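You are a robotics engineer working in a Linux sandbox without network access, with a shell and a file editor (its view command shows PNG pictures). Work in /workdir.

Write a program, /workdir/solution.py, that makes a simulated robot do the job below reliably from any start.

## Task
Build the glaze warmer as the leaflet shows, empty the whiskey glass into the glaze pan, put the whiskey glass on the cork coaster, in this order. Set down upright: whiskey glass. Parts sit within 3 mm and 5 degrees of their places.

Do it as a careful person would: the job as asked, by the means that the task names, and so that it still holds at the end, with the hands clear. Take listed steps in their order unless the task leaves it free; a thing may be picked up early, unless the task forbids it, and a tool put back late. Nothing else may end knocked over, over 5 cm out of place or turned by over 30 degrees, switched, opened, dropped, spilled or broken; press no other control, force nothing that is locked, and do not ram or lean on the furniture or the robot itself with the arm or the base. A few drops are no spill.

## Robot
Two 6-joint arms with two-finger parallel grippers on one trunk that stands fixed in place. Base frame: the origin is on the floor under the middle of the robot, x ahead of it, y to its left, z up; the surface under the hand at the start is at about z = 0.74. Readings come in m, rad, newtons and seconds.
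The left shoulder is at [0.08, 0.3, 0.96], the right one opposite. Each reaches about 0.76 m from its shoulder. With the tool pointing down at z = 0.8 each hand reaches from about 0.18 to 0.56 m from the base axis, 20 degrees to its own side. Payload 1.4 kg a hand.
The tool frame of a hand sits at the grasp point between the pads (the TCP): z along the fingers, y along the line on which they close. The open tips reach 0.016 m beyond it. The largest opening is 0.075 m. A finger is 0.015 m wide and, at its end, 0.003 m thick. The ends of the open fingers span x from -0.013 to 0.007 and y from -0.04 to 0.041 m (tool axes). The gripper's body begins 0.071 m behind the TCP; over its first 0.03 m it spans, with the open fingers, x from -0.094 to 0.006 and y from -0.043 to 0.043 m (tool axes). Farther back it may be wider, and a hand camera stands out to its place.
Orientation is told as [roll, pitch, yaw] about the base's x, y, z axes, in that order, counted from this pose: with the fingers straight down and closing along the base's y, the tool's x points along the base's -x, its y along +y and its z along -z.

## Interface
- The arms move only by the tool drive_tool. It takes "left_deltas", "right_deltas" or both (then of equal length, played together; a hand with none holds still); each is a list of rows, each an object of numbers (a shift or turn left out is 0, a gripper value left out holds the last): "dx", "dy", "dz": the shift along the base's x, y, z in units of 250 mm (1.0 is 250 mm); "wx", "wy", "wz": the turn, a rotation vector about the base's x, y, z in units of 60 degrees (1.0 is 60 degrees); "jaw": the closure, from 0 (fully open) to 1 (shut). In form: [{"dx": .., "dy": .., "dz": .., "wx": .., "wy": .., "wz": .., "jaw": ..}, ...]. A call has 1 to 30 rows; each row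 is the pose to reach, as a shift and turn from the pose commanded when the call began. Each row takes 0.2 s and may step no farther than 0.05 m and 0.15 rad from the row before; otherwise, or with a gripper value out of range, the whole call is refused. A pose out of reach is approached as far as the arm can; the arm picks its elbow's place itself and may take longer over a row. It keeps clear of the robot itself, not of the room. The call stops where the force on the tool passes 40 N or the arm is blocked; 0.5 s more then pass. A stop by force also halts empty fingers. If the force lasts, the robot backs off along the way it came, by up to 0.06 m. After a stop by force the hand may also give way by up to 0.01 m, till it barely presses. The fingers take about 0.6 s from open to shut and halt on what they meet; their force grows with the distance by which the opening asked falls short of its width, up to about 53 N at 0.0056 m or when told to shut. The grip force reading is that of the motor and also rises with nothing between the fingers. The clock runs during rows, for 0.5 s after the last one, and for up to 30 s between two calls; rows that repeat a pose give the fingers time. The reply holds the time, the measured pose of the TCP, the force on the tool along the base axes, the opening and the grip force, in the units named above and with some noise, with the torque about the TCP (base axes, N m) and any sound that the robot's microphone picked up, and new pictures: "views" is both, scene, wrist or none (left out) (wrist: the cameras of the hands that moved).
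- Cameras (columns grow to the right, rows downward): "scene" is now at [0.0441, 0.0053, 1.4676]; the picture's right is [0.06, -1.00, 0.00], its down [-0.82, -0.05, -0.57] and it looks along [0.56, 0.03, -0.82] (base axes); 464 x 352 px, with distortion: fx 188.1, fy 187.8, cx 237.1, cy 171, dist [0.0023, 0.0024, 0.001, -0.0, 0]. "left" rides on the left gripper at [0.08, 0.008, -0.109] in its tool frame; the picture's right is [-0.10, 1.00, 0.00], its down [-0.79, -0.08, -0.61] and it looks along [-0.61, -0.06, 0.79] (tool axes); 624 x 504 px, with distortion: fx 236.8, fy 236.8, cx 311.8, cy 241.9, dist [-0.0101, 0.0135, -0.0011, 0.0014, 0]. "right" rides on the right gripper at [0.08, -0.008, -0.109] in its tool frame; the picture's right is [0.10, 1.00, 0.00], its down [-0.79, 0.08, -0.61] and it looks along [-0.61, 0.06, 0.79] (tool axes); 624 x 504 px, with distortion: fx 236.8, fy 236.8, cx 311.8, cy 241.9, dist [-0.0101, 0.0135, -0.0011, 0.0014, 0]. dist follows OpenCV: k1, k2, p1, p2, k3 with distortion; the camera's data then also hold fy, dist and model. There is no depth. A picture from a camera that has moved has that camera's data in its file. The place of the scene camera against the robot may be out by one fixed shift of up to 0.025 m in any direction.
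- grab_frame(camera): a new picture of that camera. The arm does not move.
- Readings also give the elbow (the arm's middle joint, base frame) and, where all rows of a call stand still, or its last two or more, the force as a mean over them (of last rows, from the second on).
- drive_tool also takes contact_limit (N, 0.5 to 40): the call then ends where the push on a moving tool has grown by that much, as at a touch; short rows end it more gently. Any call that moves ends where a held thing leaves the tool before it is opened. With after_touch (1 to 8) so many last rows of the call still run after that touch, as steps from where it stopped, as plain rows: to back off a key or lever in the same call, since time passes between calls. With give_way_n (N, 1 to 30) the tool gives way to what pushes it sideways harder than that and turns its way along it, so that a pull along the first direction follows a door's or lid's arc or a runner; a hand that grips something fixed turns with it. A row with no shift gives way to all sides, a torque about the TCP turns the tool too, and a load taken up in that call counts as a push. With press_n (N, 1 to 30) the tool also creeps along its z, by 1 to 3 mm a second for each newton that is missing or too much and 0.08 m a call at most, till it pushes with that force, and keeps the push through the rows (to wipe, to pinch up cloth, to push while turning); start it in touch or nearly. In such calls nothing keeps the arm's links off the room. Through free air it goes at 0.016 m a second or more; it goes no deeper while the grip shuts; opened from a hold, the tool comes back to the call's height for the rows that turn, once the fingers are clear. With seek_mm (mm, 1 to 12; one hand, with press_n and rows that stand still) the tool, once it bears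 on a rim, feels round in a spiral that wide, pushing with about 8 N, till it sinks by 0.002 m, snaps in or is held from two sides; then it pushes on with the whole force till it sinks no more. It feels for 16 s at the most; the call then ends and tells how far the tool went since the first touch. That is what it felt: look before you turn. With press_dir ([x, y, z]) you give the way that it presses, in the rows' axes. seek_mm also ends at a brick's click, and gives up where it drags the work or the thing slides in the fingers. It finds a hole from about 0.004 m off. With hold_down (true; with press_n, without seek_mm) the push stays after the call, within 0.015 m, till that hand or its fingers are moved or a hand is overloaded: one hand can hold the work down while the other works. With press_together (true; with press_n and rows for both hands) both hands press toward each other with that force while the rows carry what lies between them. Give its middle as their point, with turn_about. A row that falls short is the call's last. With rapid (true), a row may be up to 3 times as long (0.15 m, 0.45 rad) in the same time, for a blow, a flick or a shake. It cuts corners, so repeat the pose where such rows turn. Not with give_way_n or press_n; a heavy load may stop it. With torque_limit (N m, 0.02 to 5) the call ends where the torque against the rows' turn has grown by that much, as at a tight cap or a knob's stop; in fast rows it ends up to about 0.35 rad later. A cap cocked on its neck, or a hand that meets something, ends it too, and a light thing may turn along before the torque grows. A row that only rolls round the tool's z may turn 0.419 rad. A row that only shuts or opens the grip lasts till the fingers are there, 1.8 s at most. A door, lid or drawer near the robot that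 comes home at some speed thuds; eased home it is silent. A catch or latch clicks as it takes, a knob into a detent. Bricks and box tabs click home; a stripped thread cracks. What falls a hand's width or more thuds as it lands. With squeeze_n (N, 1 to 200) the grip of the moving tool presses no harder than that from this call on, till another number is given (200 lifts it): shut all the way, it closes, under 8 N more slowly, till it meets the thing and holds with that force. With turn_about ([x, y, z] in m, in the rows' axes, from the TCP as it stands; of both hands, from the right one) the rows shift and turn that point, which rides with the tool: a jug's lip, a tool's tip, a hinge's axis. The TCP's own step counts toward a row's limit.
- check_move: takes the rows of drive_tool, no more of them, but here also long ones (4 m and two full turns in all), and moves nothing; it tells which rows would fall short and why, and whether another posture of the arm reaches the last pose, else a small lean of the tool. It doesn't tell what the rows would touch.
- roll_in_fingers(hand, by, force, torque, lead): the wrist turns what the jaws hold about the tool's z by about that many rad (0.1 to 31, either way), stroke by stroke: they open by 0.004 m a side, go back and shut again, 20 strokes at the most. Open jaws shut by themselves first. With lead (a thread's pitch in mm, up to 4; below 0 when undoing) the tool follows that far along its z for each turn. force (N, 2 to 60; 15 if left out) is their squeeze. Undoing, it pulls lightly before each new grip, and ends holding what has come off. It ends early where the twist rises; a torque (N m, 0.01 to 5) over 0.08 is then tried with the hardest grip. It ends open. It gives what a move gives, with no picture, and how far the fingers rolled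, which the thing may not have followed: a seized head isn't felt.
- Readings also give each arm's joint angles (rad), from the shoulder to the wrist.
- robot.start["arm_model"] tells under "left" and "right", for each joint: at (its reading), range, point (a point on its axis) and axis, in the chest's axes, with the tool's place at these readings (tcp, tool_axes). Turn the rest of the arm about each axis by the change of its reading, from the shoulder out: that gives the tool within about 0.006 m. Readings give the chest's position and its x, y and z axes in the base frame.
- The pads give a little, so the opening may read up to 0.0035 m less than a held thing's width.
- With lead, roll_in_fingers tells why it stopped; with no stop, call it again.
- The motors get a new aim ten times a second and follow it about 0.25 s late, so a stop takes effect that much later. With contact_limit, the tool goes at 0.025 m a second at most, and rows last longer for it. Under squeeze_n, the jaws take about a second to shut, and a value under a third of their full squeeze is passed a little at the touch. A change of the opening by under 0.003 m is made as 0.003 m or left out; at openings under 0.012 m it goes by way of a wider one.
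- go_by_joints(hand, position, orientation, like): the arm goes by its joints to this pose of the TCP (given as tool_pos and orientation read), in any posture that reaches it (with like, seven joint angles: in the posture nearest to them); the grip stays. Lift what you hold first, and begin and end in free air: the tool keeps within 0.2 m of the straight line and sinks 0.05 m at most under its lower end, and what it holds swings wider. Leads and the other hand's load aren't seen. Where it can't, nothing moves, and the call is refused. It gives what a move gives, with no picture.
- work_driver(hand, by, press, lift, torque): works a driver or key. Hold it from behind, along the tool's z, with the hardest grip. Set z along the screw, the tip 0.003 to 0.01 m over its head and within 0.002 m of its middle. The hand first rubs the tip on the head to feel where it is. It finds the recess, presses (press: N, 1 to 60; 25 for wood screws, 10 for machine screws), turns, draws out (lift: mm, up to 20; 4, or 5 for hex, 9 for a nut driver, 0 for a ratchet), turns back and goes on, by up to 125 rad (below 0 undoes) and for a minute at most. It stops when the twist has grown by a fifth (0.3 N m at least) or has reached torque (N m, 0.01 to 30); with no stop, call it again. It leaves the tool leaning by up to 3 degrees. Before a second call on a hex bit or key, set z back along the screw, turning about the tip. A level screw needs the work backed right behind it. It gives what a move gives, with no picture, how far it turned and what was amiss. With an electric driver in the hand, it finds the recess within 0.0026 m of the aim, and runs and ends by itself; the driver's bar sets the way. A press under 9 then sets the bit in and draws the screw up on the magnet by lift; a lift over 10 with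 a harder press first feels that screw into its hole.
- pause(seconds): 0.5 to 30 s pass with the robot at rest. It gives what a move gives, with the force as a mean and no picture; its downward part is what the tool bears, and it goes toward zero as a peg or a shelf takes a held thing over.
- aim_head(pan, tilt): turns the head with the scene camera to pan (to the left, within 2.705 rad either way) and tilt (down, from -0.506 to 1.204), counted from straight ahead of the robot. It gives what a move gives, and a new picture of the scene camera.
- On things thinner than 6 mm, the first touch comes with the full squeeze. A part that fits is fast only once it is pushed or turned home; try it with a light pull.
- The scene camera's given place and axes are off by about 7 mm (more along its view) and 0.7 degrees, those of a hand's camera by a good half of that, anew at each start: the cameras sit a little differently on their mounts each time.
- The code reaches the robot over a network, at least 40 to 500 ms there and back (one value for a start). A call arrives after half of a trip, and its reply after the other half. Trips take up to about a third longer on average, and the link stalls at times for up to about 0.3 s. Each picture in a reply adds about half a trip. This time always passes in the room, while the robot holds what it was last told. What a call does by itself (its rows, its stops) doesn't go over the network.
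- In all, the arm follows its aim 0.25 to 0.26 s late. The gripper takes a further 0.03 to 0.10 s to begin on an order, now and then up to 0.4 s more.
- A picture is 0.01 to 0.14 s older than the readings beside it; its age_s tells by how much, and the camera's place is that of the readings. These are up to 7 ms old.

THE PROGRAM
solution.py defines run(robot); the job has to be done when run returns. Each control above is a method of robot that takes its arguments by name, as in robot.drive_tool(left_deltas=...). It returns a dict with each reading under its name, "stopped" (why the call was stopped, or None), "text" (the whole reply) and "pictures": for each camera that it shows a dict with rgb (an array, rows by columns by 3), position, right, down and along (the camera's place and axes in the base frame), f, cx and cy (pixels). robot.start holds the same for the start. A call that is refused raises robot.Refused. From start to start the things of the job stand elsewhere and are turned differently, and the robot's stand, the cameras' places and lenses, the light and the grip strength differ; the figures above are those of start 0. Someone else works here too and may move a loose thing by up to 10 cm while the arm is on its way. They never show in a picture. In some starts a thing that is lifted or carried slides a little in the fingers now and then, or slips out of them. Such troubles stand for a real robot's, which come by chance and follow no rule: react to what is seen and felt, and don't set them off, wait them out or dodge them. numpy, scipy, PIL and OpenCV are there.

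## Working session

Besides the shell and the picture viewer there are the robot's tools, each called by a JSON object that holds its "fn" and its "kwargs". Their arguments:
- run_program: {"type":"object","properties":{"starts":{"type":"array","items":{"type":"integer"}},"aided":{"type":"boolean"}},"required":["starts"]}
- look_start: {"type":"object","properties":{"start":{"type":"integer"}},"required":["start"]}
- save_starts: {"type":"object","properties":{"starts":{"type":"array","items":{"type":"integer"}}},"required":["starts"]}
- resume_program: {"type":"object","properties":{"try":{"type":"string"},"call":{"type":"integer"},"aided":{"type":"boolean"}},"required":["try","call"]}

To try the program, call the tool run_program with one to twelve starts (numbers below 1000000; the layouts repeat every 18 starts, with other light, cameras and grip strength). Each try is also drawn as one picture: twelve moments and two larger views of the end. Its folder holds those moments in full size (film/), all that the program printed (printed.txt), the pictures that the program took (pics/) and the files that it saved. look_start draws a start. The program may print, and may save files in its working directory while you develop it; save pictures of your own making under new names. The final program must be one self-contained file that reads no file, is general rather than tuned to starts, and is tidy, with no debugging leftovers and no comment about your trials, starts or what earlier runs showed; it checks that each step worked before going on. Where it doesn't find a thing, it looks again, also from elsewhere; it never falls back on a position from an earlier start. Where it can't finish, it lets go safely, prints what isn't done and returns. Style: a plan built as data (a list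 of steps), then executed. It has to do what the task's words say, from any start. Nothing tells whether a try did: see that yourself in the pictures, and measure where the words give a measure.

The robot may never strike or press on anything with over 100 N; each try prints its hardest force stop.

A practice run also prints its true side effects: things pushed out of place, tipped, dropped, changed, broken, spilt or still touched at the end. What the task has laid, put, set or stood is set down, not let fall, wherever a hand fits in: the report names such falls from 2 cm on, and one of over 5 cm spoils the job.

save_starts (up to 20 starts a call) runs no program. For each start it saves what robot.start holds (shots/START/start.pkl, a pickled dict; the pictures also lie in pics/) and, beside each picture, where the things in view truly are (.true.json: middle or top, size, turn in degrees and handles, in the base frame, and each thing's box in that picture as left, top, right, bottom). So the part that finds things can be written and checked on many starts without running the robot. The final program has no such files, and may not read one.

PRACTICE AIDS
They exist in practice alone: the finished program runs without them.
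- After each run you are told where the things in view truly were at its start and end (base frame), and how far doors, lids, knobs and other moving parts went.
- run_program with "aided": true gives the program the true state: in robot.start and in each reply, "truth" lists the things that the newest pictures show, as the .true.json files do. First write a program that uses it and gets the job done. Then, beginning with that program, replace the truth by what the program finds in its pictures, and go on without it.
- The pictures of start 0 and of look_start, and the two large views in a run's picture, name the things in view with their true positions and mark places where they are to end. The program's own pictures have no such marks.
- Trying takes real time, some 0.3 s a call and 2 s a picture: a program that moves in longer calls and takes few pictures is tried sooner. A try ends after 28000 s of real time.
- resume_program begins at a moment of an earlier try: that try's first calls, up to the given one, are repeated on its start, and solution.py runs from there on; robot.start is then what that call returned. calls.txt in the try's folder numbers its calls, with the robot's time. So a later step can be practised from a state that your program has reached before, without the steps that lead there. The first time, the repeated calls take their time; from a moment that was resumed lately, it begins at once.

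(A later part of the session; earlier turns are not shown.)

```bash
cd /workdir && cat src/60_bench.py src/70_looking.py
```

```text
# ------------------------------------------------------------------------------------------ bench

FIXED = ("board", "rack")
BOARD_HALF = np.array([0.170, 0.280])
SHAPES = {"board": board_shape, "rack": rack_shape, "base": base_shape, "plate": plate_shape,
          "near frame": frame_shape, "far frame": frame_shape, "can": can_shape, "pan": pan_shape,
          "glass": glass_shape, "coaster": coaster_shape}

# Where the board holds the kit, from the middle of its top.
KIT = {"board": pose(), "base": pose((0.060, 0, 0)), "plate": pose((0.070, -0.185, RAIL_HEIGHT)),
       "rack": upright((-0.110, -0.180, 0), np.pi / 2),
       "near frame": upright((-0.134, -0.180, RACK_HEIGHT), np.pi / 2),
       "far frame": upright((-0.086, -0.180, RACK_HEIGHT), np.pi / 2)}


# Radius of the foot of each round thing.
FEET = {"pan": 0.051, "can": 0.027, "glass": 0.024, "coaster": 0.042}

# A side frame about its middle, and the four ways in which it looks the same.
FROM_MIDDLE = pose(-UP * FRAME_HEIGHT / 2)
FLIPS = inverse(FROM_MIDDLE) @ pose(R=turn(np.pi * np.vstack([np.zeros(3), np.eye(3)]))) @ FROM_MIDDLE
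FRAME_SLOTS = [pose((0, side * PEG_ACROSS, BASE_HEIGHT)) for side in (1, -1)]


# A side frame on its face, with its middle at the origin.
LYING = pose(R=turn(np.pi / 2 * X_AXIS)) @ FROM_MIDDLE


def tumbles(name):
    """Attitudes of a fallen thing, by spin and by tilt, and the numbers of the tilts next to each."""
    rest, most, spins = pose(), 180, [0]
    if "frame" in name:
        rest, most, spins = LYING, 80, range(0, 180, 10)
    elif name == "plate":
        most, spins = 65, range(0, 180, 9)
    index = np.arange(200)
    tilt = np.arccos(1 - index / 99.5)
    tilts = turn(times(tilt, circle(0, 1, 200)[0][index * 77 % 200]))[tilt <= most * DEG]
    neighbours = np.argsort(-tilts[..., 2] @ tilts[..., 2].T)[:, 1:7]
    return tilts @ axes(spun(pose(), spins) @ rest)[:, None], neighbours


class Bench:
    """The things in front of the robot, as far as they have been found."""

    def __init__(self):
        self.things = {name: Thing(name, shape()) for name, shape in SHAPES.items()}
        self.table = Thing("table", block_shape((0.15, -1, 0.7), (1.2, 1, TABLE_Z)), pose())
        self.trunk = Thing("trunk", trunk_shape(), pose())
        self.leaflet = Thing("leaflet", block_shape((0.185, -0.26, -0.012), (0.42, 0.26, 0.26)))
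        self.headroom = Thing("headroom", block_shape((-0.26, -0.38, 0), (0.2, 0.46, 0.09)))
        self.mounted = {}

    def __getitem__(self, name):
        return self.things[name]

    @property
    def scenery(self):
        return [thing for thing in self.things.values() if thing.pose is not None]

    @property
    def obstacles(self):
        return self.scenery + [self.table, self.trunk, self.leaflet]

    @property
    def lost(self):
        return [thing for thing in self.things.values() if thing.pose is None]

    def mount(self, thing, support):
        self.mounted[thing] = support, inverse(support.pose) @ thing.pose

    def move(self, thing, where):
        """Notes a thing's new pose; what is mounted on it goes along."""
        thing.pose = where
        for part, (support, place) in self.mounted.items():
            if support is thing:
                part.pose = where @ place

    def lay_kit(self, board):
        self.leaflet.pose = self.headroom.pose = board
        for name, place in KIT.items():
            self[name].pose = board @ place

    def find_kit(self, shot):
        """Looks for the board and its base in a picture of the scene camera."""
        kit = Thing("kit", board_shape())
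        kit.shape.edges = np.vstack([kit.shape.edges, carry_edges(KIT["base"], self["base"].shape.edges)])
        places = grid(np.array([0.45, 0, BOARD_Z]), 0.2, 0.3, 0.006)
        stated, found = shot.pose, []
        for board in likely_poses([shot], kit, spun(pose(places), [-6, -3, 0, 3, 6]), 3, blur=1.0):
            kit.pose, shot.pose = board, stated
            fit = fit_edges(shot, [shot], [kit], (), spread(0.015, 0.8 * DEG))
            seen = stated @ inverse(shot.pose) @ board
            found.append((fit, upright(np.r_[origin(seen)[:2], BOARD_Z], yaw_of(seen))))
        fit, board = max(found, key=lambda f: f[0].matched)
        self.lay_kit(board)
        return fit.holds(0.35, 60)

    def nearest_edge(self, places):
        """The way out over the board's nearest edge, and how far beyond that edge each place is."""
        local = carry(inverse(self["board"].pose), places)
        beyond = np.abs(local[..., :2]) - BOARD_HALF
        return (np.eye(3)[beyond.argmax(-1)] * np.sign(local)) @ axes(self["board"].pose).T, beyond.max(-1)

    def resting_poses(self, places, foot):
        """How a round foot may rest at places on the board's plane: on it, on the table, or on both."""
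        out, beyond = self.nearest_edge(places)
        overhang = np.clip(beyond, 0, foot)
        slope = np.arcsin((BOARD_Z - TABLE_Z) / (foot + overhang))
        leaning = pose(places - times(slope * overhang, UP), turn(times(slope, np.cross(UP, out))))
        return np.concatenate([pose(places[beyond < 0.012]), leaning[(beyond > -0.015) & (beyond < foot)],
                               pose(places[beyond > foot - 0.006] + UP * (TABLE_Z - BOARD_Z))])

    def heights(self, places):
        """How high the known things reach at each place."""
        levels = np.arange(TABLE_Z, TABLE_Z + 0.18, 0.002)
        points = places[:, None] * [1, 1, 0] + times(levels, UP)
        return np.max([np.where(thing.distance(points) < 0.001, levels, TABLE_Z).max(1) for thing in self.scenery], 0)

    def fallen_poses(self, thing, middle, reach, pitch=0.007):
        """Poses near a place in which a fallen thing lies on the others and cannot tip any lower."""
        skin, (attitudes, neighbours) = thing.shape.skin(0.01), tumbles(thing.name)
        centre, cells = (skin.min(0) + skin.max(0)) / 2, np.rint(np.array(reach) / pitch).astype(int)
        margin = 1 + int(norm(skin - centre).max() / pitch)
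        places = grid(middle * [1, 1, 0], *cells * pitch, pitch)
        ground = self.heights(grid(middle, *(cells + margin) * pitch, pitch)).reshape(2 * (cells[::-1] + margin) + 1)
        ground = np.lib.stride_tricks.sliding_window_view(ground.astype(np.float32), 2 * cells[::-1] + 1)

        def height_of_centre(R):
            points = ((skin - centre) @ R.T).astype(np.float32)
            column, row = np.rint(points[:, :2].T / pitch).astype(int) + margin
            return (ground[row, column] - points[:, 2, None, None]).max(0).ravel()

        poses = []
        for tilts in attitudes:
            z = np.array([height_of_centre(R) for R in tilts])
            tilt, place = np.nonzero(z < z[neighbours].min(1) + 0.002)
            poses.append(pose(places[place] + times(z[tilt, place], UP), tilts[tilt]) @ pose(-centre))
        return np.concatenate(poses)

    def free_spots(self, thing):
        """Poses where a thing could rest level and clear of the others, the nearest first."""
        foot, board = FEET.get(thing.name, 0.055), self["board"].pose
        places = grid(np.array([0, 0.14, 0]), 0.17 - foot, 0.27, 0.025)
        beyond = np.abs(places[:, 1]) - BOARD_HALF[1]
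        places[beyond > 0, 2] = TABLE_Z - BOARD_Z
        spots = pose(carry(board, places[np.abs(beyond) > foot + 0.005]))
        spots = spun(spots, [yaw_of(thing.pose) / DEG] if thing.name in ("can", "glass") else range(0, 360, 30))
        if "frame" in thing.name:
            spots = shifted(spots @ LYING, UP * 0.004) @ FLIPS[int(thing.pose[2, 1] < 0)]
        skin = carry(spots, thing.shape.skin())
        others = [other for other in self.scenery + [self.leaflet] if other is not thing and other.name != "board"]
        spots = spots[np.min([other.distance(skin).min(1) for other in others], axis=0) > 0.02]
        return spots[np.argsort(effort(twist_between(thing.pose, spots) * [1, 1, 1, 0.2, 0.2, 0.2]))]

    def refit(self, thing, shots, shift=0.004, rise=0.001, tilt=0.5 * DEG, spin=2 * DEG):
        """Fits a thing near where it is thought to be."""
        return fit_edges(thing, shots, [thing], self.scenery, spread([shift, shift, rise], [tilt, tilt, spin]))

    def follow(self, thing, shots, least, **doubts):
        """Follows a clear shift of a thing from a least size on; gives the fit."""
        before = thing.pose
        fit = self.refit(thing, shots, **doubts)
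        moved = fit.holds(0.62, 25) and norm(fit.twist[:3]) + 0.05 * norm(fit.twist[3:]) > least
        self.move(thing, thing.pose if moved else before)
        return fit

    def guesses(self, thing, shots, middle, reach):
        """Batches of likely poses for a thing, the usual ones first, with the doubt about their height and tilt."""
        probe = Thing(thing.name, bowl_shape() if thing.name == "pan" else thing.shape)
        board = self["board"].pose

        def best(poses, count, blur, rise, tilt):
            for probe.pose in likely_poses(shots, probe, poses, count, blur):
                self.refit(probe, shots, rise=rise, tilt=max(tilt, 0.15 * min(tilt_of(probe.pose), 0.3)), spin=tilt)
                if thing.name == "pan":
                    probe.pose = likely_poses(shots, thing, spun(probe.pose, range(0, 360, 3)), 1)[0]
                yield probe.pose

        if thing.name in FEET:
            poses = self.resting_poses(grid(middle, *reach, 0.004), FEET[thing.name])
            yield best(poses, 3, 1.5, 0.001, 0.3 * DEG), 0.001, 0.3 * DEG
        elif thing.name == "base":
            poses = spun(pose(grid(middle, *reach, 0.007), axes(thing.last_pose)), range(-42, 43, 6))
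            yield best(poses, 4, 2.5, 0.001, 0.3 * DEG), 0.001, 0.3 * DEG
        elif thing.name == "plate":
            yield [board @ KIT["plate"]], 0.002, DEG
        else:
            leans = pose(R=turn(times([0, -15, 15, -30, 30], DEG * X_AXIS)))
            yield [board @ KIT[slot] @ lean for lean in leans for slot in ("near frame", "far frame")], 0.002, 4 * DEG
        if thing.last_pose is not None and thing.name not in ("base", "glass", "coaster"):
            yield best(self.fallen_poses(probe, middle, reach), 8, 2.5, 0.006, 7 * DEG), 0.003, 3 * DEG

    def search(self, thing, shots, middle, reach):
        """Looks for a lost thing within reach (along x and y) of a place on the board's plane."""
        others = [other for other in self.scenery if other.name not in FIXED and other not in self.mounted
                  and not (other.name == "base" and thing.last_pose is not None)]
        found = []
        for poses, rise, tilt in self.guesses(thing, shots, middle, reach):
            for thing.pose in poses:
                fit = self.refit(thing, shots, rise=rise, tilt=tilt, spin=3 * DEG)
                where, thing.pose = thing.pose, None
                skin = carry(where, thing.shape.skin())
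                if fit.holds() and all(other.distance(skin).min() > -0.0035 for other in others):
                    found.append((fit, where))
            if any(fit.holds(0.75, 40) for fit, _ in found):
                break
        if found:
            self.move(thing, max(found, key=lambda f: f[0].share * f[0].matched)[1])


# ---------------------------------------------------------------------------------------- looking

class Lookout:
    """Moves the arms through free air and finds things with their cameras."""

    def __init__(self, robot):
        self.robot = robot
        self.bench = Bench()
        self.arms = [Arm(robot, "right"), Arm(robot, "left")]
        self.watched_from = defaultdict(list)

    def other(self, arm):
        return self.arms[arm is self.arms[0]]

    def holder(self, thing):
        return next((arm for arm in self.arms if arm.load is thing), None)

    @property
    def loose(self):
        return [thing for thing in self.bench.scenery
                if thing.name not in FIXED and thing not in self.bench.mounted and not self.holder(thing)]

    def in_the_way(self, arm):
        """What a travelling arm keeps clear of, with the room that a loose thing may take up anywhere."""
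        return self.bench.obstacles + [self.bench.headroom, self.other(arm).body]

    def travel(self, arm, target):
        path = arm.route(arm.tool, target, self.in_the_way(arm), arm.opening)
        if path is None:
            raise Trouble(f"the {arm.name} hand has no clear way")
        arm.follow(path[1:], STEADY if arm.load else BRISK)

    def park(self, arm):
        """Takes an empty hand out of the way."""
        aside = pose((0.27, arm.side * 0.54, 0.97), tool_axes(arm.side * 40 * DEG, 20 * DEG))
        if not arm.load and norm(origin(aside) - origin(arm.tool)) > 0.05:
            self.travel(arm, aside)

    def look(self, arm):
        """A picture of a hand's camera, placed by the board and by the base unless that has shifted."""
        shot, base = arm.shoot(), self.bench["base"]
        shot.in_front = [self.other(arm).body]
        fixed = [self.bench[name] for name in FIXED]
        if base.pose is not None:
            arm.calibrate(shot, fixed + [base], self.bench.scenery)
        if not shot.sure:
            arm.calibrate(shot, fixed, self.bench.scenery)
        return shot

    def sight(self, arm, tools, points, subject=None):
        """How well the camera would see each point from each tool pose (0 to 1)."""
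        pixels = arm.lens.project(carry(inverse(tools), points))
        eyes = np.repeat(origin(tools @ arm.lens.pose), len(points), axis=0)
        points, seen = np.tile(points, (len(tools), 1)), arm.lens.shows(pixels).ravel()
        for thing in self.bench.scenery + [self.other(arm).body]:
            if thing is not subject and thing.name not in (*FIXED, "base"):
                back = inverse(thing.pose)
                seen &= ~thing.shape.hides(carry(back, points), carry(back, eyes), 0)
        steepness = np.clip(unit(eyes - points)[:, 2] / 0.6, 0, 1)
        return (seen * steepness * np.clip(0.28 / norm(eyes - points), 0, 1)).reshape(len(tools), -1)

    def viewpoints(self, arm, middle, leans, distances):
        """Tool poses within reach, and clear of everything, whose camera faces a point."""
        heading, lean, slant, distance = combinations(
            np.arange(-105, 106, 15) * DEG, np.array(leans) * DEG, np.array([5, 18, 30]) * DEG, distances)
        R = tool_axes(heading, lean)
        line_of_sight = np.einsum("nij,nj->ni", R, np.c_[-np.sin(slant), 0 * slant, np.cos(slant)])
        tools = pose(middle - times(distance, line_of_sight) - R @ origin(arm.lens.pose), R)
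        tools = tools[arm.slack(tools) > 0.12]
        if len(tools):
            gaps = arm.gaps(tools, arm.opening, self.in_the_way(arm)).min(2)
            tools = tools[(gaps.min(1) > 0.02) & (gaps[:, -1] > 0.06)]
        return tools

    def sight_of_base(self, arm, tools):
        place = self.bench["board"].pose @ KIT["base"]
        return self.sight(arm, tools, carry(place, self.bench["base"].shape.edges[::12, AT])).mean(1)

    def staleness(self, arm, tools, earlier):
        """How much the view from each tool pose would repeat that of earlier eyes."""
        return sum(np.exp(-(norm(origin(tools @ arm.lens.pose) - eye) / 0.1) ** 2) for eye in earlier)

    def view(self, arm, points, worth=1.0, earlier=()):
        """Goes where the points and the base show best, away from earlier shots, and looks."""
        self.park(self.other(arm))
        worth = np.ones(len(points)) * worth + 1e-6
        tools = self.viewpoints(arm, np.average(points, 0, worth), (0, 15, 30), (0.22, 0.27, 0.33, 0.42))
        if not len(tools):
            raise Trouble(f"the {arm.name} hand has no place to look from")
        sight = self.sight(arm, tools, points)
        merit = np.average(sight, 1, worth) + 0.4 * self.sight_of_base(arm, tools)
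        merit -= 0.1 * effort(twist_between(arm.tool, tools))
        merit -= 0.3 * self.staleness(arm, tools, [shot.eye for shot in earlier])
        self.travel(arm, tools[merit.argmax()])
        return self.look(arm), sight[merit.argmax()]

    def watch(self, arm, goal):
        """Brings the other hand's camera to a new place with a side view of the arm's load and its goal, if it can."""
        watcher, load = self.other(arm), arm.load
        tools = self.viewpoints(watcher, origin(goal) + UP * 0.03, (0, 15, 30, 45), (0.22, 0.27, 0.33))
        if not len(tools):
            return False
        lines = unit(load.position - origin(tools @ watcher.lens.pose))
        own_line = unit((load.position - origin(arm.tool @ arm.lens.pose)) * [1, 1, 0])
        outline = carry(np.array([load.pose, goal]), load.shape.edges[::8, AT]).reshape(-1, 3)
        merit = 1.5 * self.sight(watcher, tools, outline, load).mean(1) + self.sight_of_base(watcher, tools)
        merit += np.abs(np.cross(lines, own_line)[:, 2]) - 0.5 * self.staleness(watcher, tools, self.watched_from[load])
        self.watched_from[load].append(origin(tools[merit.argmax()] @ watcher.lens.pose))
        self.travel(watcher, tools[merit.argmax()])
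        return True

    def roll_call(self, shots):
        """Makes sure that the loose things which should show in the shots are where they were."""
        shots, gone = [shot for shot in shots if shot.sure], []
        for thing in self.loose if shots else ():
            fit = self.bench.follow(thing, shots, 0.002)
            if fit.in_view > 30 and fit.share < 0.35:
                thing.lose()
                gone.append(thing.name)
        if gone:
            raise Trouble("no longer in place: " + ", ".join(gone))

    def look_round(self, arm, thing):
        """Checks on all loose things, and most of all on one, from well above."""
        points = np.array([each.top + UP * 0.002 for each in [thing] + self.loose])
        self.roll_call([self.view(arm, points)[0]])

    def get_ready(self):
        """Finds the board with the kit and lifts both hands clear of it."""
        found = self.bench.find_kit(Shot(self.robot.start["pictures"]["scene"]))
        for pan, tilt in ((0, 0.95), (0.3, 0.9), (-0.3, 0.9)):
            if not found:
                found = self.bench.find_kit(Shot(self.robot.aim_head(pan=pan, tilt=tilt)["pictures"]["scene"]))
        if not found:
            raise Trouble("the board with the kit is not in sight")
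        for arm in self.arms:
            arm.rise(0.04, BRISK)

    def sweep(self, arms, points):
        """Pictures of the given arms, one each, that between them cover the points."""
        worth, shots = np.ones(len(points)), []
        for arm in arms:
            own_side = np.exp(arm.side * (points[:, 1] - points[:, 1].mean()) / 0.3)
            shot, sight = self.view(arm, points, worth * own_side, shots)
            shots.append(shot)
            worth *= 1 - 0.8 * sight * shot.sure
        return [shot for shot in shots if shot.sure]

    def find_lost(self):
        """Looks for each lost thing round its last place, then all over the board and the table near it."""
        bench, free = self.bench, [arm for arm in self.arms[::-1] if not arm.load]
        for thing in bench.lost:
            if thing.last_pose is not None:
                middle = np.r_[origin(thing.last_pose)[:2], BOARD_Z]
                arm = min(free, key=lambda a: norm(a.chain.shoulder - middle))
                shots = self.sweep([arm] * 2, grid(middle + UP * 0.03, 0.1, 0.1, 0.04))
                if shots:
                    bench.search(thing, shots, middle, (0.13, 0.13))
        middle, shots = carry(bench["board"].pose, (-0.03, 0.03, 0)), []
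        for arms in ([free[0]] * 3 + [free[-1]] * 2, [free[-1], free[0], free[0]]):
            if bench.lost:
                shots += self.sweep(arms, grid(middle + UP * 0.03, 0.2, 0.32, 0.04))
                for thing in bench.lost if shots else ():
                    bench.search(thing, shots, middle, (0.24, 0.36))
        if bench.lost:
            raise Trouble("not found: " + ", ".join(thing.name for thing in bench.lost))
```

```bash
cd /workdir && cat src/75_grips.py src/80_handling.py src/90_plan.py
```

```text
# ------------------------------------------------------------------------------------------ grips

# Tool poses in a thing's own frame that hold it alike, each with a cost; the opening to come with and
# the one to expect, the squeeze, and how much lower the hand goes so that its tips feel the ground.
Grips = namedtuple("Grips", "poses costs opening width squeeze sink", defaults=(200, 0.0))


def can_grips():
    heading, lean = combinations(np.arange(0, 360, 10) * DEG, np.arange(10, 51, 5) * DEG)
    return [Grips(pose(UP * 0.031, tool_axes(heading, lean)), 4 * (lean - 0.55) ** 2, WIDEST, 0.055, 40)]


def frame_grips():
    """By a bar, in its middle if there is room; or, if the frame has fallen over, by a post."""
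    def on_all_sides(poses, costs):
        return (FLIPS[:, None] @ poses).reshape(-1, 4, 4), np.tile(costs, len(FLIPS))

    lean, ahead = combinations(np.arange(0, 66, 5) * DEG, (-0.012, 0, 0.012, 0.022))
    bar = on_all_sides(pose(times(ahead, X_AXIS) + UP * 0.051, tool_axes(0, lean)),
                       (lean - 0.5) ** 2 + 30 * np.abs(ahead))
    post, lean = combinations((-0.045, 0.045), np.arange(40, 136, 5) * DEG)
    tips = np.maximum(0.013 * np.sin(lean) + 0.007 * np.cos(lean), 0.015 * np.sin(lean) - 0.003 * np.cos(lean))
    posts = on_all_sides(pose(np.c_[post, -tips, 0.031 + 0.011 * np.cos(lean)], tool_axes(np.pi / 2, lean)),
                         5 + 0 * lean)
    return [Grips(*bar, 0.030, 0.008), Grips(*posts, 0.042, 0.018, sink=0.003)]


def plate_grips():
    """Between its big hole and one edge."""
    side, way, lean = combinations(np.arange(4) * np.pi / 2, (1, -1), np.arange(0, 51, 5) * DEG)
    poses = upright(yaw=side) @ pose((0.0542, 0, 0.004), tool_axes(way * np.pi / 2, lean))
    shallow = shifted(poses, times(0.013 * np.cos(lean) - 0.004, UP))
    return [Grips(poses, (lean - 0.5) ** 2, 0.060, 0.037), Grips(shallow, 5 + lean, 0.060, 0.037, sink=0.003)]


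def pan_grips():
    """By the rim: held by its round handle, the pan would swivel down."""
    side, way, lean = combinations(np.arange(30, 331, 10) * DEG, (1, -1), np.arange(0, 56, 5) * DEG)
    poses = upright(yaw=side) @ pose((0.060, 0, 0.062), tool_axes(way * np.pi / 2, lean))
    return [Grips(poses, (lean - 0.5) ** 2, 0.030, 0.005)]


def glass_grips():
    heading, lean = combinations(np.arange(0, 360, 10) * DEG, np.arange(50, 71, 4) * DEG)
    return [Grips(pose(UP * 0.056, tool_axes(heading, lean)), 0 * lean, WIDEST, 0.052, 35)]


GRIPS = {"can": can_grips(), "near frame": frame_grips(), "far frame": frame_grips(), "plate": plate_grips(),
         "pan": pan_grips(), "glass": glass_grips()}
WEIGHTS = {"can": 1.1, "near frame": 3.0, "far frame": 3.0, "plate": 5.0, "pan": 3.8, "glass": 2.0}


def above(tools):
    """Where the hand waits before it comes straight down, and goes when it leaves."""
    return shifted(tools, times(np.maximum(0.05, BOARD_Z + 0.12 - tools[..., 2, 3]), UP))


def awkwardness(arm, tools, opening, obstacles, thing):
    """How badly each tool pose, reached from above, suits the arm: infinite where it is not possible."""
    shape = tools.shape[:-2]
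    _, first, back = np.unique(np.round(tools.reshape(-1, 16), 4) + 0.0, True, True, axis=0)
    tools = tools.reshape(-1, 4, 4)[first]
    slack = np.minimum(arm.slack(tools), arm.slack(above(tools)))
    cost, fine = np.full(len(tools), np.inf), slack > 0.05
    if fine.any():
        gaps = np.minimum(*(arm.gaps(T, opening, obstacles, thing) for T in (tools[fine], above(tools[fine]))))
        crowding = shortfall(slack[fine], 0.3) + shortfall(gaps, np.array([0.025, 0.01])).sum((1, 2))
        cost[fine] = np.where(gaps.min((1, 2)) > 0.001, 3 * crowding, np.inf)
    return cost[back.ravel()].reshape(shape)


Transfer = namedtuple("Transfer", "cost arm grips grip goal")


def ways_to_hold(arms, obstacles, thing):
    """Arms and grips that can take a thing, with their costs. A held thing keeps its grip."""
    for arm in arms:
        if arm.load is thing:
            return [(arm, arm.grips, inverse(arm.load_in_tool)[None], np.zeros(1))]
    ways = []
    for arm, grips in itertools.product(arms, GRIPS[thing.name]):
        costs = grips.costs + awkwardness(arm, thing.pose @ grips.poses, grips.opening, obstacles, thing)
        if costs.min() < np.inf:
            ways.append((arm, grips, grips.poses[costs < np.inf], costs[costs < np.inf]))
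    return ways


def plan_transfer(arms, obstacles, thing, goals, surcharge=None):
    """The least awkward arm, grip and goal (by its number) for a thing, or None."""
    others, plans = [other for other in obstacles if other is not thing], []
    for arm, grips, poses, picking in ways_to_hold(arms, obstacles, thing):
        costs = picking + awkwardness(arm, goals[:, None] @ poses, grips.opening, others, None)
        costs += 0.1 * norm(twist_between(thing.pose, goals)[:, 3:])[:, None]
        costs += surcharge(arm, poses) if surcharge else 0
        goal, grip = np.unravel_index(costs.argmin(), costs.shape)
        plans.append(Transfer(costs.min(), arm, grips, poses[grip], goal))
    return min((plan for plan in plans if plan.cost < np.inf), key=lambda plan: plan.cost, default=None)


def pouring_poses(pan):
    """Ways of tipping a glass with its lip over the pan: for each, the glass's poses from upright to past level.

    The lip comes down as the glass clears the rim, and goes up a little at the end, when the hand dips.
    """
    way, drift, spin = (values[:, None] * DEG for values in combinations(
        range(0, 360, 10), (-30, 0, 30), (-70, -60, -50, -40, 40, 50, 60, 70)))
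    share, inset = np.linspace(0, 1, 15), 0.035
    tilt, out = 110 * DEG * share, turn(times(way + drift * share, UP))
    foot_room = np.minimum(GLASS_HEIGHT * np.cos(tilt), inset / np.tan(tilt + 1e-6))
    height = PAN_HEIGHT + 0.018 + np.maximum(foot_room, -0.05 * np.cos(tilt))
    lip = origin(pan) - (PAN_RADIUS - inset) * out[..., 0] + times(height, UP)
    return (pose(lip, out @ turn(times(tilt, Y_AXIS))) @ pose((-GLASS_RADIUS, 0, -GLASS_HEIGHT))
            @ upright(yaw=spin * (1 - 0.25 * share)))


def plan_pour(arm, obstacles, glass, pan, grip):
    """The cost of the least awkward way to empty a glass that is held so, and the tool's path."""
    paths = pouring_poses(pan.pose) @ upright(yaw=-heading_of(grip)) @ grip
    slack = arm.slack(paths[:, ::2]).min(1)
    roomiest = np.argsort(-slack)[:80]
    paths, slack = paths[roomiest], slack[roomiest]
    gaps = arm.gaps(paths[:, ::2].reshape(-1, 4, 4), 2 * GLASS_RADIUS, obstacles, glass, inverse(grip))
    gaps = gaps.reshape(len(paths), -1, len(obstacles), 2).min(1)
    costs = 3 * (shortfall(slack, 0.3) + shortfall(gaps, np.array([0.03, 0.02])).sum((1, 2)))
    costs[(slack < 0.03) | (gaps.min((1, 2)) < 0.005)] = np.inf
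    return costs.min(), paths[costs.argmin()]
# --------------------------------------------------------------------------------------- handling

# Where a thing may go: poses on a support, how deep it goes in there, and how far off it may end.
Place = namedtuple("Place", "support poses depth tolerance")
PRESS = 1.5

# How widely a part that will not go in is tried beside where the cameras put its place.
FEELING = [0.001, 0.001, 0, 0, 0, 1.2 * DEG]


def shows_liquid(shot, glass):
    """Whether the lower part of a glass looks more amber than what lies to both sides of it."""
    across = unit(np.cross(UP, glass.position - shot.eye))

    def blueness(*offsets):
        aside, z = combinations(offsets, (0.010, 0.013, 0.016))
        colours = shot.colours(shot.project(carry(glass.pose, times(z, UP)) + times(aside, across))[None])[0]
        return np.median((colours[:, 2] + 5) / (colours[:, 0] + 5))

    beside = min(blueness(-0.036, -0.033, -0.030), blueness(0.030, 0.033, 0.036), 0.8)
    return blueness(*np.linspace(-0.016, 0.016, 9)) < 0.72 * beside


class Handler(Lookout):
    """Picks things up, sets them down and pours."""

    def __init__(self, robot):
        super().__init__(robot)
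        self.chance = np.random.default_rng(0)

    def goals(self, place):
        return self.bench[place.support].pose @ place.poses

    def spot(self, where, depth=0.0):
        return Place("board", (inverse(self.bench["board"].pose) @ where)[None], depth, 0.003 if depth else 0.008)

    def measure(self, arm, shots):
        """Looks how the load sits in the fingers, where it may have slid; the hand's own shot comes first."""
        thing, scenery, tries = arm.load, self.bench.scenery, []
        if not arm.has_grip:
            raise Trouble(f"the {thing.name} is not properly in the fingers")
        for doubt in (1, 4):
            slide = np.array([[2 * doubt, 1, 2 * doubt], [0.8 * doubt ** 0.5, 2 * doubt, 0.8 * doubt ** 0.5]])
            prior = spread_about(arm.tool, thing.pose, slide[0] / 1000, slide[1] * DEG)
            fit = fit_edges(thing, shots, [thing], scenery, prior)
            tries.append((fit.share - 0.02 * doubt, fit, thing.pose))
            arm.place_load()
            if fit.share > 0.7 or fit.in_view < 25:
                break
        _, fit, where = max(tries, key=lambda t: t[0])
        if fit.share < 0.4 and fit.in_view >= 25:
            raise Trouble(f"the {thing.name} does not show in the fingers")
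        thing.pose = where
        if shots[-1].sure and not shots[0].sure:
            fit = fit_edges(thing, shots[1:], [thing], scenery, spread(0.0015, 0.3 * DEG))
            where = thing.pose if fit.holds() else where
        arm.hold(thing, inverse(where) @ arm.tool)

    def take(self, thing, plan):
        arm, grips = plan.arm, plan.grips
        self.look_round(arm, thing)
        self.travel(arm, above(thing.pose @ plan.grip))
        arm.set_fingers(grips.opening)
        arm.settle(above(thing.pose @ plan.grip), 0.02)
        shot = self.look(arm)
        self.roll_call([shot])
        fit = self.bench.follow(thing, [shot], 0)
        if fit.in_view > 30 and fit.share < 0.35:
            thing.lose()
            raise Trouble(f"the {thing.name} is no longer in place")
        target = thing.pose @ plan.grip
        arm.follow([target], GENTLE)
        arm.settle(target, 0.002)
        if grips.sink:
            arm.ease(shifted(target, -UP * grips.sink), PRESS)
        arm.set_fingers(0, squeeze_n=grips.squeeze)
        self.bench.mounted.pop(thing, None)
        arm.grips, thing.last_pose = grips, thing.pose
        arm.hold(thing, inverse(thing.pose) @ arm.tool if grips.sink else plan.grip)
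        if not arm.has_grip:
            raise Trouble(f"the fingers have missed the {thing.name}")
        arm.ease(target, -WEIGHTS[thing.name], wiggle=0)
        arm.follow([above(target)], GENTLE)
        self.measure(arm, [self.look(arm)])

    def looks(self, arm, watched):
        return [self.look(arm)] + ([self.look(self.other(arm))] if watched else [])

    def inspect(self, arm, watched):
        """Looks at the load and round it, with both cameras if the other one watches."""
        shots = self.looks(arm, watched)
        self.measure(arm, shots)
        self.roll_call(shots)

    def seat(self, arm, place, number):
        """Steers the load into its place, until that bears it; tells whether the other hand watches."""
        thing, depth, close = arm.load, place.depth, 0.42 * place.tolerance
        push, down = WEIGHTS[thing.name] + PRESS, place.tolerance + 0.001

        def raised(height, feeler=np.zeros(6)):
            return arm.tool_for(shifted(nudged(self.goals(place)[number], feeler), UP * height))

        def offset():
            return thing.position - origin(self.goals(place)[number])

        self.park(self.other(arm))
        self.travel(arm, above(raised(0)))
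        arm.settle(above(raised(0)), 0.02)
        watched = self.watch(arm, self.goals(place)[number])
        self.inspect(arm, watched)
        for feeler in self.chance.normal(0, FEELING, (4, 6)) * [[0], [0], [1], [1]]:
            arm.settle(raised(depth + 0.007), 0.002)
            self.inspect(arm, watched)
            if norm(offset()[:2] - feeler[:2]) > close:
                arm.settle(raised(depth + 0.006, feeler), close)
            arm.ease(raised(max(depth - 0.006, 0), feeler))
            if depth == 0 or offset()[2] < depth - 0.001:
                arm.ease(raised(-0.001), push)
                self.inspect(arm, watched)
                for _ in range(3):
                    if offset()[2] < down and norm(offset()[:2]) > close:
                        arm.ease(shifted(arm.aimed_at, -0.7 * offset() * [1, 1, 0]))
                if offset()[2] < down and norm(offset()[:2]) < place.tolerance:
                    return watched
                arm.ease(raised(0), -push)
            arm.rise(depth + 0.007 - offset()[2])
        raise Trouble(f"the {thing.name} does not go into its place")

    def release(self, arm):
        arm.hold(None)
        arm.set_fingers(max(arm.grips.opening, arm.opening))
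        arm.aim = arm.reading
        arm.follow([above(arm.tool)], GENTLE)

    def deliver(self, thing, place, plan):
        """Takes a thing to a place, lets go and looks whether it sits there."""
        arm = plan.arm
        if arm.load is not thing:
            self.take(thing, plan)
        watched = self.seat(arm, place, plan.goal)
        self.release(arm)
        shots = self.looks(arm, watched)
        shots.append(self.view(arm, thing.top[None] + UP * 0.002, earlier=shots)[0])
        goal = self.goals(place)[plan.goal]
        fit = self.bench.refit(thing, [shot for shot in shots if shot.sure] or shots, 0.002, 0.002, DEG)
        error = twist_between(goal, thing.pose)
        if fit.in_view > 30 and fit.share < 0.4:
            thing.lose()
            raise Trouble(f"the {thing.name} does not show in its place")
        if norm(error[:2]) > place.tolerance or error[2] > place.tolerance + 0.0005 or norm(error[3:]) > 3 * DEG:
            raise Trouble(f"the {thing.name} sits off its place")
        if place.depth:
            thing.pose = goal

    def detours(self, thing, planner):
        """Ways to set the thing itself, or one that is in its way, down elsewhere so that a plan comes about."""
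        bench = self.bench
        movers = [thing] + [other for other in self.loose if other is not thing and not self.holder(thing)
                            and other.name in ("can", "pan", "glass")
                            and planner([obstacle for obstacle in bench.obstacles if obstacle is not other])]
        for mover in movers:
            stand_in, spots = Thing(mover.name, mover.shape), bench.free_spots(mover)
            for stand_in.pose in spots[::1 + len(spots) // 50]:
                first = plan_transfer(self.arms, bench.obstacles, mover, stand_in.pose[None])
                onward = first and planner([stand_in if other is mover else other for other in bench.obstacles],
                                           stand_in if mover is thing else thing)
                if onward:
                    yield first.cost + onward.cost, mover, self.spot(stand_in.pose), first

    def plan(self, thing, place, surcharge=None):
        """How to take a thing to a place; makes room or changes the grip first where it has to."""
        def planner(obstacles, subject=thing):
            return plan_transfer(self.arms, obstacles, subject, self.goals(place), surcharge)

        plan = planner(self.bench.obstacles)
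        if plan is None:
            detours = list(itertools.islice(self.detours(thing, planner), 6))
            if detours:
                self.deliver(*min(detours, key=lambda detour: detour[0])[1:])
                plan = planner(self.bench.obstacles)
        if plan is None:
            raise Trouble(f"no hand can take the {thing.name} where it has to go")
        return plan

    def put(self, thing, place):
        self.deliver(thing, place, self.plan(thing, place))
        self.bench.mount(thing, self.bench[place.support])

    def empty(self, glass, place):
        """Empties the glass into the pan, in a grip that also suits the place where it goes next."""
        pan = self.bench["pan"]

        def pour(arm, grip):
            return plan_pour(arm, self.bench.obstacles, glass, pan, grip)

        def pouring_costs(arm, grips):
            _, first, back = np.unique(np.round(grips[:, 2, 2], 3), True, True)
            return np.array([pour(arm, grip)[0] for grip in grips[first]])[back]

        plan = self.plan(glass, place, pouring_costs)
        arm = plan.arm
        if arm.load is not glass:
            self.take(glass, plan)
        self.park(self.other(arm))
        for _ in range(3):
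            grip = inverse(arm.load_in_tool)
            cost, path = pour(arm, grip)
            if cost == np.inf:
                raise Trouble("the glass cannot be tipped as it is held")
            self.travel(arm, path[0])
            arm.settle(path[0], 0.005, wiggle=0)
            shot = self.look(arm)
            self.measure(arm, [shot])
            if effort(twist_between(pose(), arm.load_in_tool @ grip) * [1, 1, 1, 0.3, 0.3, 0.3]) < 0.005:
                break
        rim = Thing("pan", bowl_shape(), pan.pose)
        fit = self.bench.refit(rim, [shot], 0.003, 0.003)
        if fit.in_view > 30 and fit.share < 0.35:
            raise Trouble("the pan does not show under the glass")
        arm.follow(path[:3], STEADY)
        arm.follow(path[3:], POURING)
        arm.send([arm.aim] * 12)
        arm.follow(path[::-1], STEADY)
        shot = self.look(arm)
        self.measure(arm, [shot])
        if shows_liquid(shot, glass):
            raise Trouble("the glass does not look empty")

    def recover(self):
        """Gets the hands clear after a trouble, and finds what is lost."""
        for arm in self.arms:
            arm.aim = arm.reading
            if arm.load and not arm.has_grip:
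                arm.load.lose()
                self.release(arm)
            elif arm.tool[2, 3] < BOARD_Z + 0.11:
                arm.follow([above(arm.tool)], GENTLE)
        self.find_lost()

    def put_back(self, arm):
        """Lets go of a load where it was taken or, failing that, on whatever lies under it."""
        thing = arm.load
        try:
            self.seat(arm, self.spot(thing.last_pose, PEG_LENGTH if "frame" in thing.name else 0), 0)
        except Trouble:
            with suppress(Trouble):
                arm.follow([shifted(arm.tool, UP * (TABLE_Z - thing.position[2]))], GENTLE, contact_limit=8)
        self.release(arm)

    def withdraw(self, arm):
        """Frees a hand and takes it out of the way."""
        if arm.load and arm.has_grip:
            self.put_back(arm)
        elif arm.load:
            self.release(arm)
        self.park(arm)


# ------------------------------------------------------------------------------------------- plan

def place_on(support, at, turns, depth=0.0, tolerance=0.003):
    return Place(support, spun(pose(at), turns), depth, tolerance)


Step = namedtuple("Step", "text action thing place")
ANY_TURN = range(0, 360, 10)
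PLATE_Z = BASE_HEIGHT + FRAME_HEIGHT
ON_COASTER = place_on("coaster", UP * COASTER_HEIGHT, ANY_TURN, tolerance=0.008)

PLAN = [
    Step("put the fuel can into the recess of the base", Handler.put, "can",
         place_on("base", UP * (BASE_HEIGHT - RECESS_DEPTH), ANY_TURN, RECESS_DEPTH)),
    Step("stand a side frame in the left holes", Handler.put, "far frame",
         Place("base", FRAME_SLOTS[0] @ FLIPS, PEG_LENGTH, 0.003)),
    Step("stand a side frame in the right holes", Handler.put, "near frame",
         Place("base", FRAME_SLOTS[1] @ FLIPS, PEG_LENGTH, 0.003)),
    Step("lay the top plate on the frames' pegs", Handler.put, "plate",
         place_on("base", UP * PLATE_Z, (0, 180), PEG_LENGTH)),
    Step("set the pan between the plate's pins, handle to the near left", Handler.put, "pan",
         place_on("base", UP * (PLATE_Z + PLATE_THICKNESS), [135], PEG_LENGTH, 0.0021)),
    Step("empty the whiskey glass into the pan", Handler.empty, "glass", ON_COASTER),
    Step("set the whiskey glass on the coaster", Handler.put, "glass", ON_COASTER),
]
ATTEMPTS = 6


def carry_out(handler, step):
    """Tries a step until it has worked; tells whether it did."""
    for _ in range(ATTEMPTS):
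        try:
            handler.recover()
            step.action(handler, handler.bench[step.thing], step.place)
            return True
        except Trouble as trouble:
            print(f"Trouble trying to {step.text}: {trouble}")
    return False


def run(robot):
    handler, steps = Handler(robot), list(PLAN)
    try:
        handler.get_ready()
    except Trouble as trouble:
        print("Cannot begin:", trouble)
    else:
        while steps and carry_out(handler, steps[0]):
            steps.pop(0)
        for arm in handler.arms:
            try:
                handler.withdraw(arm)
            except Trouble as trouble:
                print(f"Trouble clearing the {arm.name} hand: {trouble}")
    for step in steps:
        print("Not done:", step.text)
```

```bash
cd /workdir && cat build.sh dev/full.py dev/t.py dev/ev.py dev/p1.py dev/ed.py dev/stat.py; ls runs | tr '\n' ' ' | cut -c1-1500
```

```text
#!/bin/bash
cd /workdir; if [ -n "$1" ]; then cat src/*.py dev/rec.py "$@" > solution.py; else cat src/*.py > solution.py; fi; python3 -m py_compile solution.py

def traced(cls, name, after=None):
    f = getattr(cls, name)
    def g(self, *a, **k):
        r = f(self, *a, **k)
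        if after: after(self, r, *a)
        return r
    setattr(cls, name, g)
GOAL = [None]
_seat = Handler.seat
def seat_(self, arm, place, number):
    GOAL[0] = (self, place, number); say('-- seat', arm.load.name, arm.name, 'grip z-lean %.0f' % (np.arccos(-arm.tool[2, 2]) / DEG))
    try: return _seat(self, arm, place, number)
    finally: GOAL[0] = None
Handler.seat = seat_
def off_(arm):
    if GOAL[0] and arm.load:
        j, place, n = GOAL[0]
        if j.bench[place.support].pose is not None: return tw(twist_between(j.goals(place)[n], arm.load.pose))
    return ''
traced(Arm, 'ease', lambda s, r, t, *a: say('ease', s.name, a, off_(s) or 'err ' + tw(twist_between(t, s.tool)), 'F', s.force))
traced(Handler, 'measure', lambda s, r, arm, *a: say('measured', off_(arm)))
traced(Arm, 'set_fingers', lambda s, r, *a: say('fingers', s.name, '%.4f' % s.opening, R_.last[s.name + '_grasp_force'], s.force))
traced(Handler, 'deliver', lambda s, r, thing, *a: truth_of(thing.name.split()[-1]))
traced(Bench, 'search', lambda s, r, thing, *a: (say('search', thing.name, None if thing.pose is None else (thing.position, round(yaw_of(thing.pose) / DEG), round(tilt_of(thing.pose) / DEG))), thing.last_pose is None or truth_of(thing.name.split()[-1])))
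_carry_out = carry_out
def carry_out(handler, step):
    say('=====', step.text, 't', R_.last['time_s']); return _carry_out(handler, step)
_init = Trouble.__init__
def init_(self, text): _init(self, '[%d] %s' % (R_.n, text)); say('TROUBLE', text)
Trouble.__init__ = init_
_run = run
def run(robot): dev_run(robot, _run)
def snapshot(h):
    b = h.bench
    return dict(call=R_.n, poses={n: (t.pose, t.last_pose) for n, t in b.things.items()}, mounted={t.name: (s.name, p) for t, (s, p) in b.mounted.items()},
                arms=[dict(cal=(a.calibration.state, a.calibration.covariance), lens=a.lens.pose, cov=np.packbits(a.lens.covered), aim=a.aim, load=a.load and a.load.name, lit=a.load_in_tool) for a in h.arms])
SNAPS = []
_recover = Handler.recover
def recover_(self):
    SNAPS.append(snapshot(self)); pickle.dump(SNAPS, open('snaps.pkl', 'wb')); _recover(self)
Handler.recover = recover_
import sys,glob,pickle,json,time,types
sys.path.insert(0,'/workdir/dev')
from mont import *
for f in sorted(glob.glob('/workdir/src/*.py')): exec(compile(open(f).read(),f,'exec'))
np.set_printoptions(precision=4,suppress=True,linewidth=170)
def truth(s):
    T={}
    for o in json.load(open(f'/workdir/shots/{s%18}/pics/000_scene.true.json'))['things']:
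        n=o['name'];c=np.array(o['centre']);y=o['yaw']*DEG;foot=np.r_[c[:2],o['foot_top_z'][0]]
        if n=='glaze pan': T['pan']=upright(np.r_[c[:2]-.0443*np.array([np.cos(y),np.sin(y)]),.752],y)
        elif n=='side frame': T['frame2' if 'frame1' in T else 'frame1']=upright(np.r_[c[:2],.766],np.pi/2)
        elif n=='white prep board': T['board']=upright(np.r_[c[:2],.752]);T['rack']=upright(np.r_[c[:2]+[-.11,-.18],.752],np.pi/2)
        elif n!='glaze warmer leaflet': T[n.split()[-1]]=upright(foot)
    return T
def things(s):
    return {n:Thing(n,globals()[n.strip('12')+'_shape'](),T) for n,T in truth(s).items()}
def overlay(shot,ths,scenery=(),sc=1.5,flip=True):
    im=np.clip(shot.image,0,255).astype(np.uint8)[:,:,::-1].copy();im[shot.covered>0]//=2
    im=cv2.resize(im,None,fx=sc,fy=sc,interpolation=cv2.INTER_CUBIC);e=shot.visible_edges(ths,scenery)
    if len(e):
        px,nr=shot.normals(e,e[:,AT]);off,cl=nearest_edges(shot.contrast_across(e,px,nr,2),2)
        for p,o,c in zip((px+.5)*sc-.5,off,cl): cv2.circle(im,tuple((p*16).astype(int)),18,(0,255,0) if c>.4 and abs(o)<1 else (255,0,255),-1,cv2.LINE_AA,4)
    return im[::-1,::-1].copy() if flip else im
def load(run): return pickle.load(open(glob.glob(f'/workdir/runs/{run}')[0]+'/log.pkl','rb'))
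def survey(s):
    L,N=load(f'008_start{s}');P=[p for n,k,r in L[1:] for c,p in r.get('pictures',{}).items() if c!='scene']
    shots=[]
    for p,(T,cov) in zip(P,N[0][0]):
        sh=Shot(p);sh.pose=T;sh.covered=cov;shots.append(sh)
    b=Bench();b.lay_kit(N[0][1]);W=N[0][1]@inverse(truth(s)['board'])
    return b,shots,{n:W@T for n,T in truth(s).items()}
def zoom(sh,ths,point,size,scenery=(),out=400):
    p=sh.project(np.asarray(point,float));w=size*237/norm(sh.eye-point);sc=out/w
    M=np.array([[-sc,0,out/2+sc*p[0]],[0,-sc,out/2+sc*p[1]]])
    im=cv2.warpAffine(np.clip(sh.image,0,255).astype(np.uint8)[:,:,::-1],M,(out,out),flags=cv2.INTER_CUBIC)
    e=sh.visible_edges(ths,scenery) if ths else []
    if len(e):
        px,nr=sh.normals(e,e[:,AT]);off,cl=nearest_edges(sh.contrast_across(e,px,nr,2),2)
        for q,o,c in zip(px@M[:,:2].T+M[:,2],off,cl): cv2.circle(im,tuple((q*16).astype(int)),22,(0,255,0) if c>.4 and abs(o)<1 else (255,0,255),-1,cv2.LINE_AA,4)
    return im
# offline re-fits of the logged two-camera measurements near the base, against the truth
exec(open('/workdir/dev/t.py').read())
import os,re
def mk(L,n):
    c,mover,P,cov,T,names,fr=n
    sh=Shot(list(L[c][2]['pictures'].values())[0]);sh.pose=P;sh.call=c
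    sh.in_front=[Thing('arm',Balls(b),pose()) for b in fr];sh.covered=np.unpackbits(cov)[:sh.covered.size].reshape(sh.covered.shape)
    return sh
def true_rel(rep,name,near):
    t=rep.get('truth',[]);b=[o for o in t if 'base' in o['name']]
    os_=[o for o in t if name.split()[-1] in o['name'] and 'warmer' not in o['name']]
    if not b or not os_: return None
    best=None
    for o in os_:
        c=np.array(o['centre'])-np.r_[b[0]['centre'][:2],.752];y=o['yaw']*DEG
        if name=='pan': c=c-np.r_[.0443*np.cos(y),.0443*np.sin(y),.0425]
        elif 'frame' in name: c=c-UP*.031;y+=np.pi/2
        elif name=='plate': c=c-UP*.006;y+=np.pi/2
        elif name=='can': c=c-UP*.02
        if best is None or norm(c-near)<norm(best[0]-near): best=(c,y,o['tilt'])
    return best
def cases(pattern,name):
    out=[]
    for d in sorted(glob.glob('/workdir/runs/'+pattern)):
        if not os.path.exists(d+'/log.pkl'): continue
        L,N=pickle.load(open(d+'/log.pkl','rb'));seen={}
        for a,b in zip(N,N[1:]):
            if name in a[1] and b[1]==a[1] and b[0]==a[0]+1 and a[4].get('base') is not None: seen[a[0]]=(a,b)
        for c,(a,b) in seen.items():
            T=b[4];rel=inverse(T['base'])@T[a[1]]
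            if norm(rel[:2,3])>.075: continue
            tr=true_rel(L[c+1][2],a[1],rel[:3,3]) or true_rel(L[c][2],a[1],rel[:3,3])
            if tr is None: continue
            cam=list(L[c][2]['pictures'])[0]
            out.append(dict(run=d.split('/')[-1],call=c,name=a[1],shots=[mk(L,a),mk(L,b)],poses=T,truth=tr,opening=L[c][2][cam+'_opening'],cam=cam))
    return out
def err(case,P):
    rel=inverse(case['poses']['base'])@P;c,y,t=case['truth']
    d=wrap(yaw_of(rel)-y)
    if case['name']!='pan': d=wrap(2*d)/2
    return np.r_[(rel[:3,3]-c)*1e3,d/DEG]
exec(open('/workdir/dev/t.py').read());exec(open('/workdir/dev/fake.py').read())
def hl(T):
    z=T[:3,2];return f"h{heading_of(T)/DEG:.0f}/l{np.arccos(-z[2])/DEG:.0f}"
class P(Handler):
    def deliver(s,th,place,p):
        g=s.goals(place)[p.goal]
        out.append(f"{'DETOUR %s '%origin(g)[:2] if place.support=='board' else ''}{th.name[:5]} {p.arm.name[0]} {p.cost:.1f} {hl(th.pose@p.grip)}>{hl(g@p.grip).split('/')[0]}");th.pose=g
    def take(s,th,p): s.deliver(th,ON_COASTER,p);raise StopIteration
j=P(Fake(0))
for s in eval(sys.argv[1]):
    j.bench=b=Bench();T=truth(s);b.lay_kit(T['board'])
    for n in FEET: b[n].pose=T[n]
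    if len(sys.argv)>2:
        rng=np.random.default_rng(s);n=list(FEET)[s//18%4]
        for _ in range(100):
            a=rng.uniform(0,6.3);Q=shifted(T[n],rng.uniform(.04,.1)*np.array([np.cos(a),np.sin(a),0]))
            if min(o.distance(carry(Q,b[n].shape.skin())).min() for o in b.scenery if o.name not in (n,'board'))>.005 and Q[0,3]>T['board'][0,3]-.17: b[n].pose=Q;break
    out=[];t=time.time()
    for st in PLAN[:-1]:
        try: st.action(j,b[st.thing],st.place)
        except Trouble as e: out.append('NONE '+st.thing);b[st.thing].pose=j.goals(st.place)[0]
        except StopIteration: pass
    line_=' | '.join(out)
    if len(sys.argv)<3: print(s,line_,round(time.time()-t,1))
    else: print(s,n,[o for o in out if 'NONE' in o or 'DETOUR' in o or float(o.split()[-2])>3],round(time.time()-t,1))
def sub(path, old, new, count=1):
    s=open('/workdir/src/'+path).read(); assert old in s, (path, old); open('/workdir/src/'+path,'w').write(s.replace(old,new,count))
def between(path, a, b, new):
    s=open('/workdir/src/'+path).read(); i=s.index(a); j=s.index(b,i) if b else len(s); open('/workdir/src/'+path,'w').write(s[:i]+new+s[j:])
# python3 dev/stat.py RUNGLOB : true errors of the parts as last seen, troubles, things moved by others
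exec(open('/workdir/dev/t.py').read())
for d in sorted(glob.glob('/workdir/runs/'+sys.argv[1]+'*')):
    try: L,N=load(d.split('/')[-1])
    except Exception as e: print(d,'no log');continue
    last={}
    for n,k,r in L:
        fr=[]
        for o in r.get('truth',[]):
            nm=o['name'].split()[-1]
            if nm=='frame':
                if 'base' in last and abs(o['centre'][0]-last['base']['centre'][0])<.02: last['frame%+d'%np.sign(o['centre'][1]-last['base']['centre'][1])]=o
            else: last[nm]=o
    if 'base' not in last: continue
    B=np.array(last['base']['centre']);by=(last['base']['yaw']+90)*DEG;o=[]
    for nm,at,yaw,sym in (('can',(0,0,.018),0,1e-9),('frame+1',(0,.06,.04),90,180),('frame-1',(0,-.06,.04),90,180),('plate',(0,0,.077),90,180),('pan',(0,0,.117),135,360)):
        if nm not in last: o.append(nm+' -');continue
        t=last[nm];c=np.array(t['centre'])
        if nm=='pan': c[:2]-=.0445*np.array([np.cos(t['yaw']*DEG),np.sin(t['yaw']*DEG)])
        e=(c-B-turn(UP*by)@np.array(at))*1e3;o.append('%s %.1f/%.0f/%.0f/%d'%(nm,norm(e[:2]),e[2],(t['yaw']-by/DEG-yaw+sym/2)%sym-sym/2,t['tilt']))
    e=(np.array(last['glass']['centre'])-last['coaster']['centre'])*1e3;o.append('glass %.1f/%.0f/%d'%(norm(e[:2]),e[2],last['glass']['tilt']))
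    print(d.split('/')[-1],' '.join(o))
002_start1 003_start4 004_start17 005_start2 008_start0 008_start1 008_start11 008_start12 008_start14 008_start16 008_start17 008_start3 008_start6 008_start7 008_start8 008_start9 009_start4 010_start4 011_start4 012_start13 012_start5 013_start4 014_start1 014_start11 014_start5 014_start6 015_start0 015_start10 015_start16 015_start9 016_start16 016_start2 016_start3 016_start7 017_start12 017_start13 017_start14 017_start15 017_start17 017_start2 017_start4 017_start8 
```

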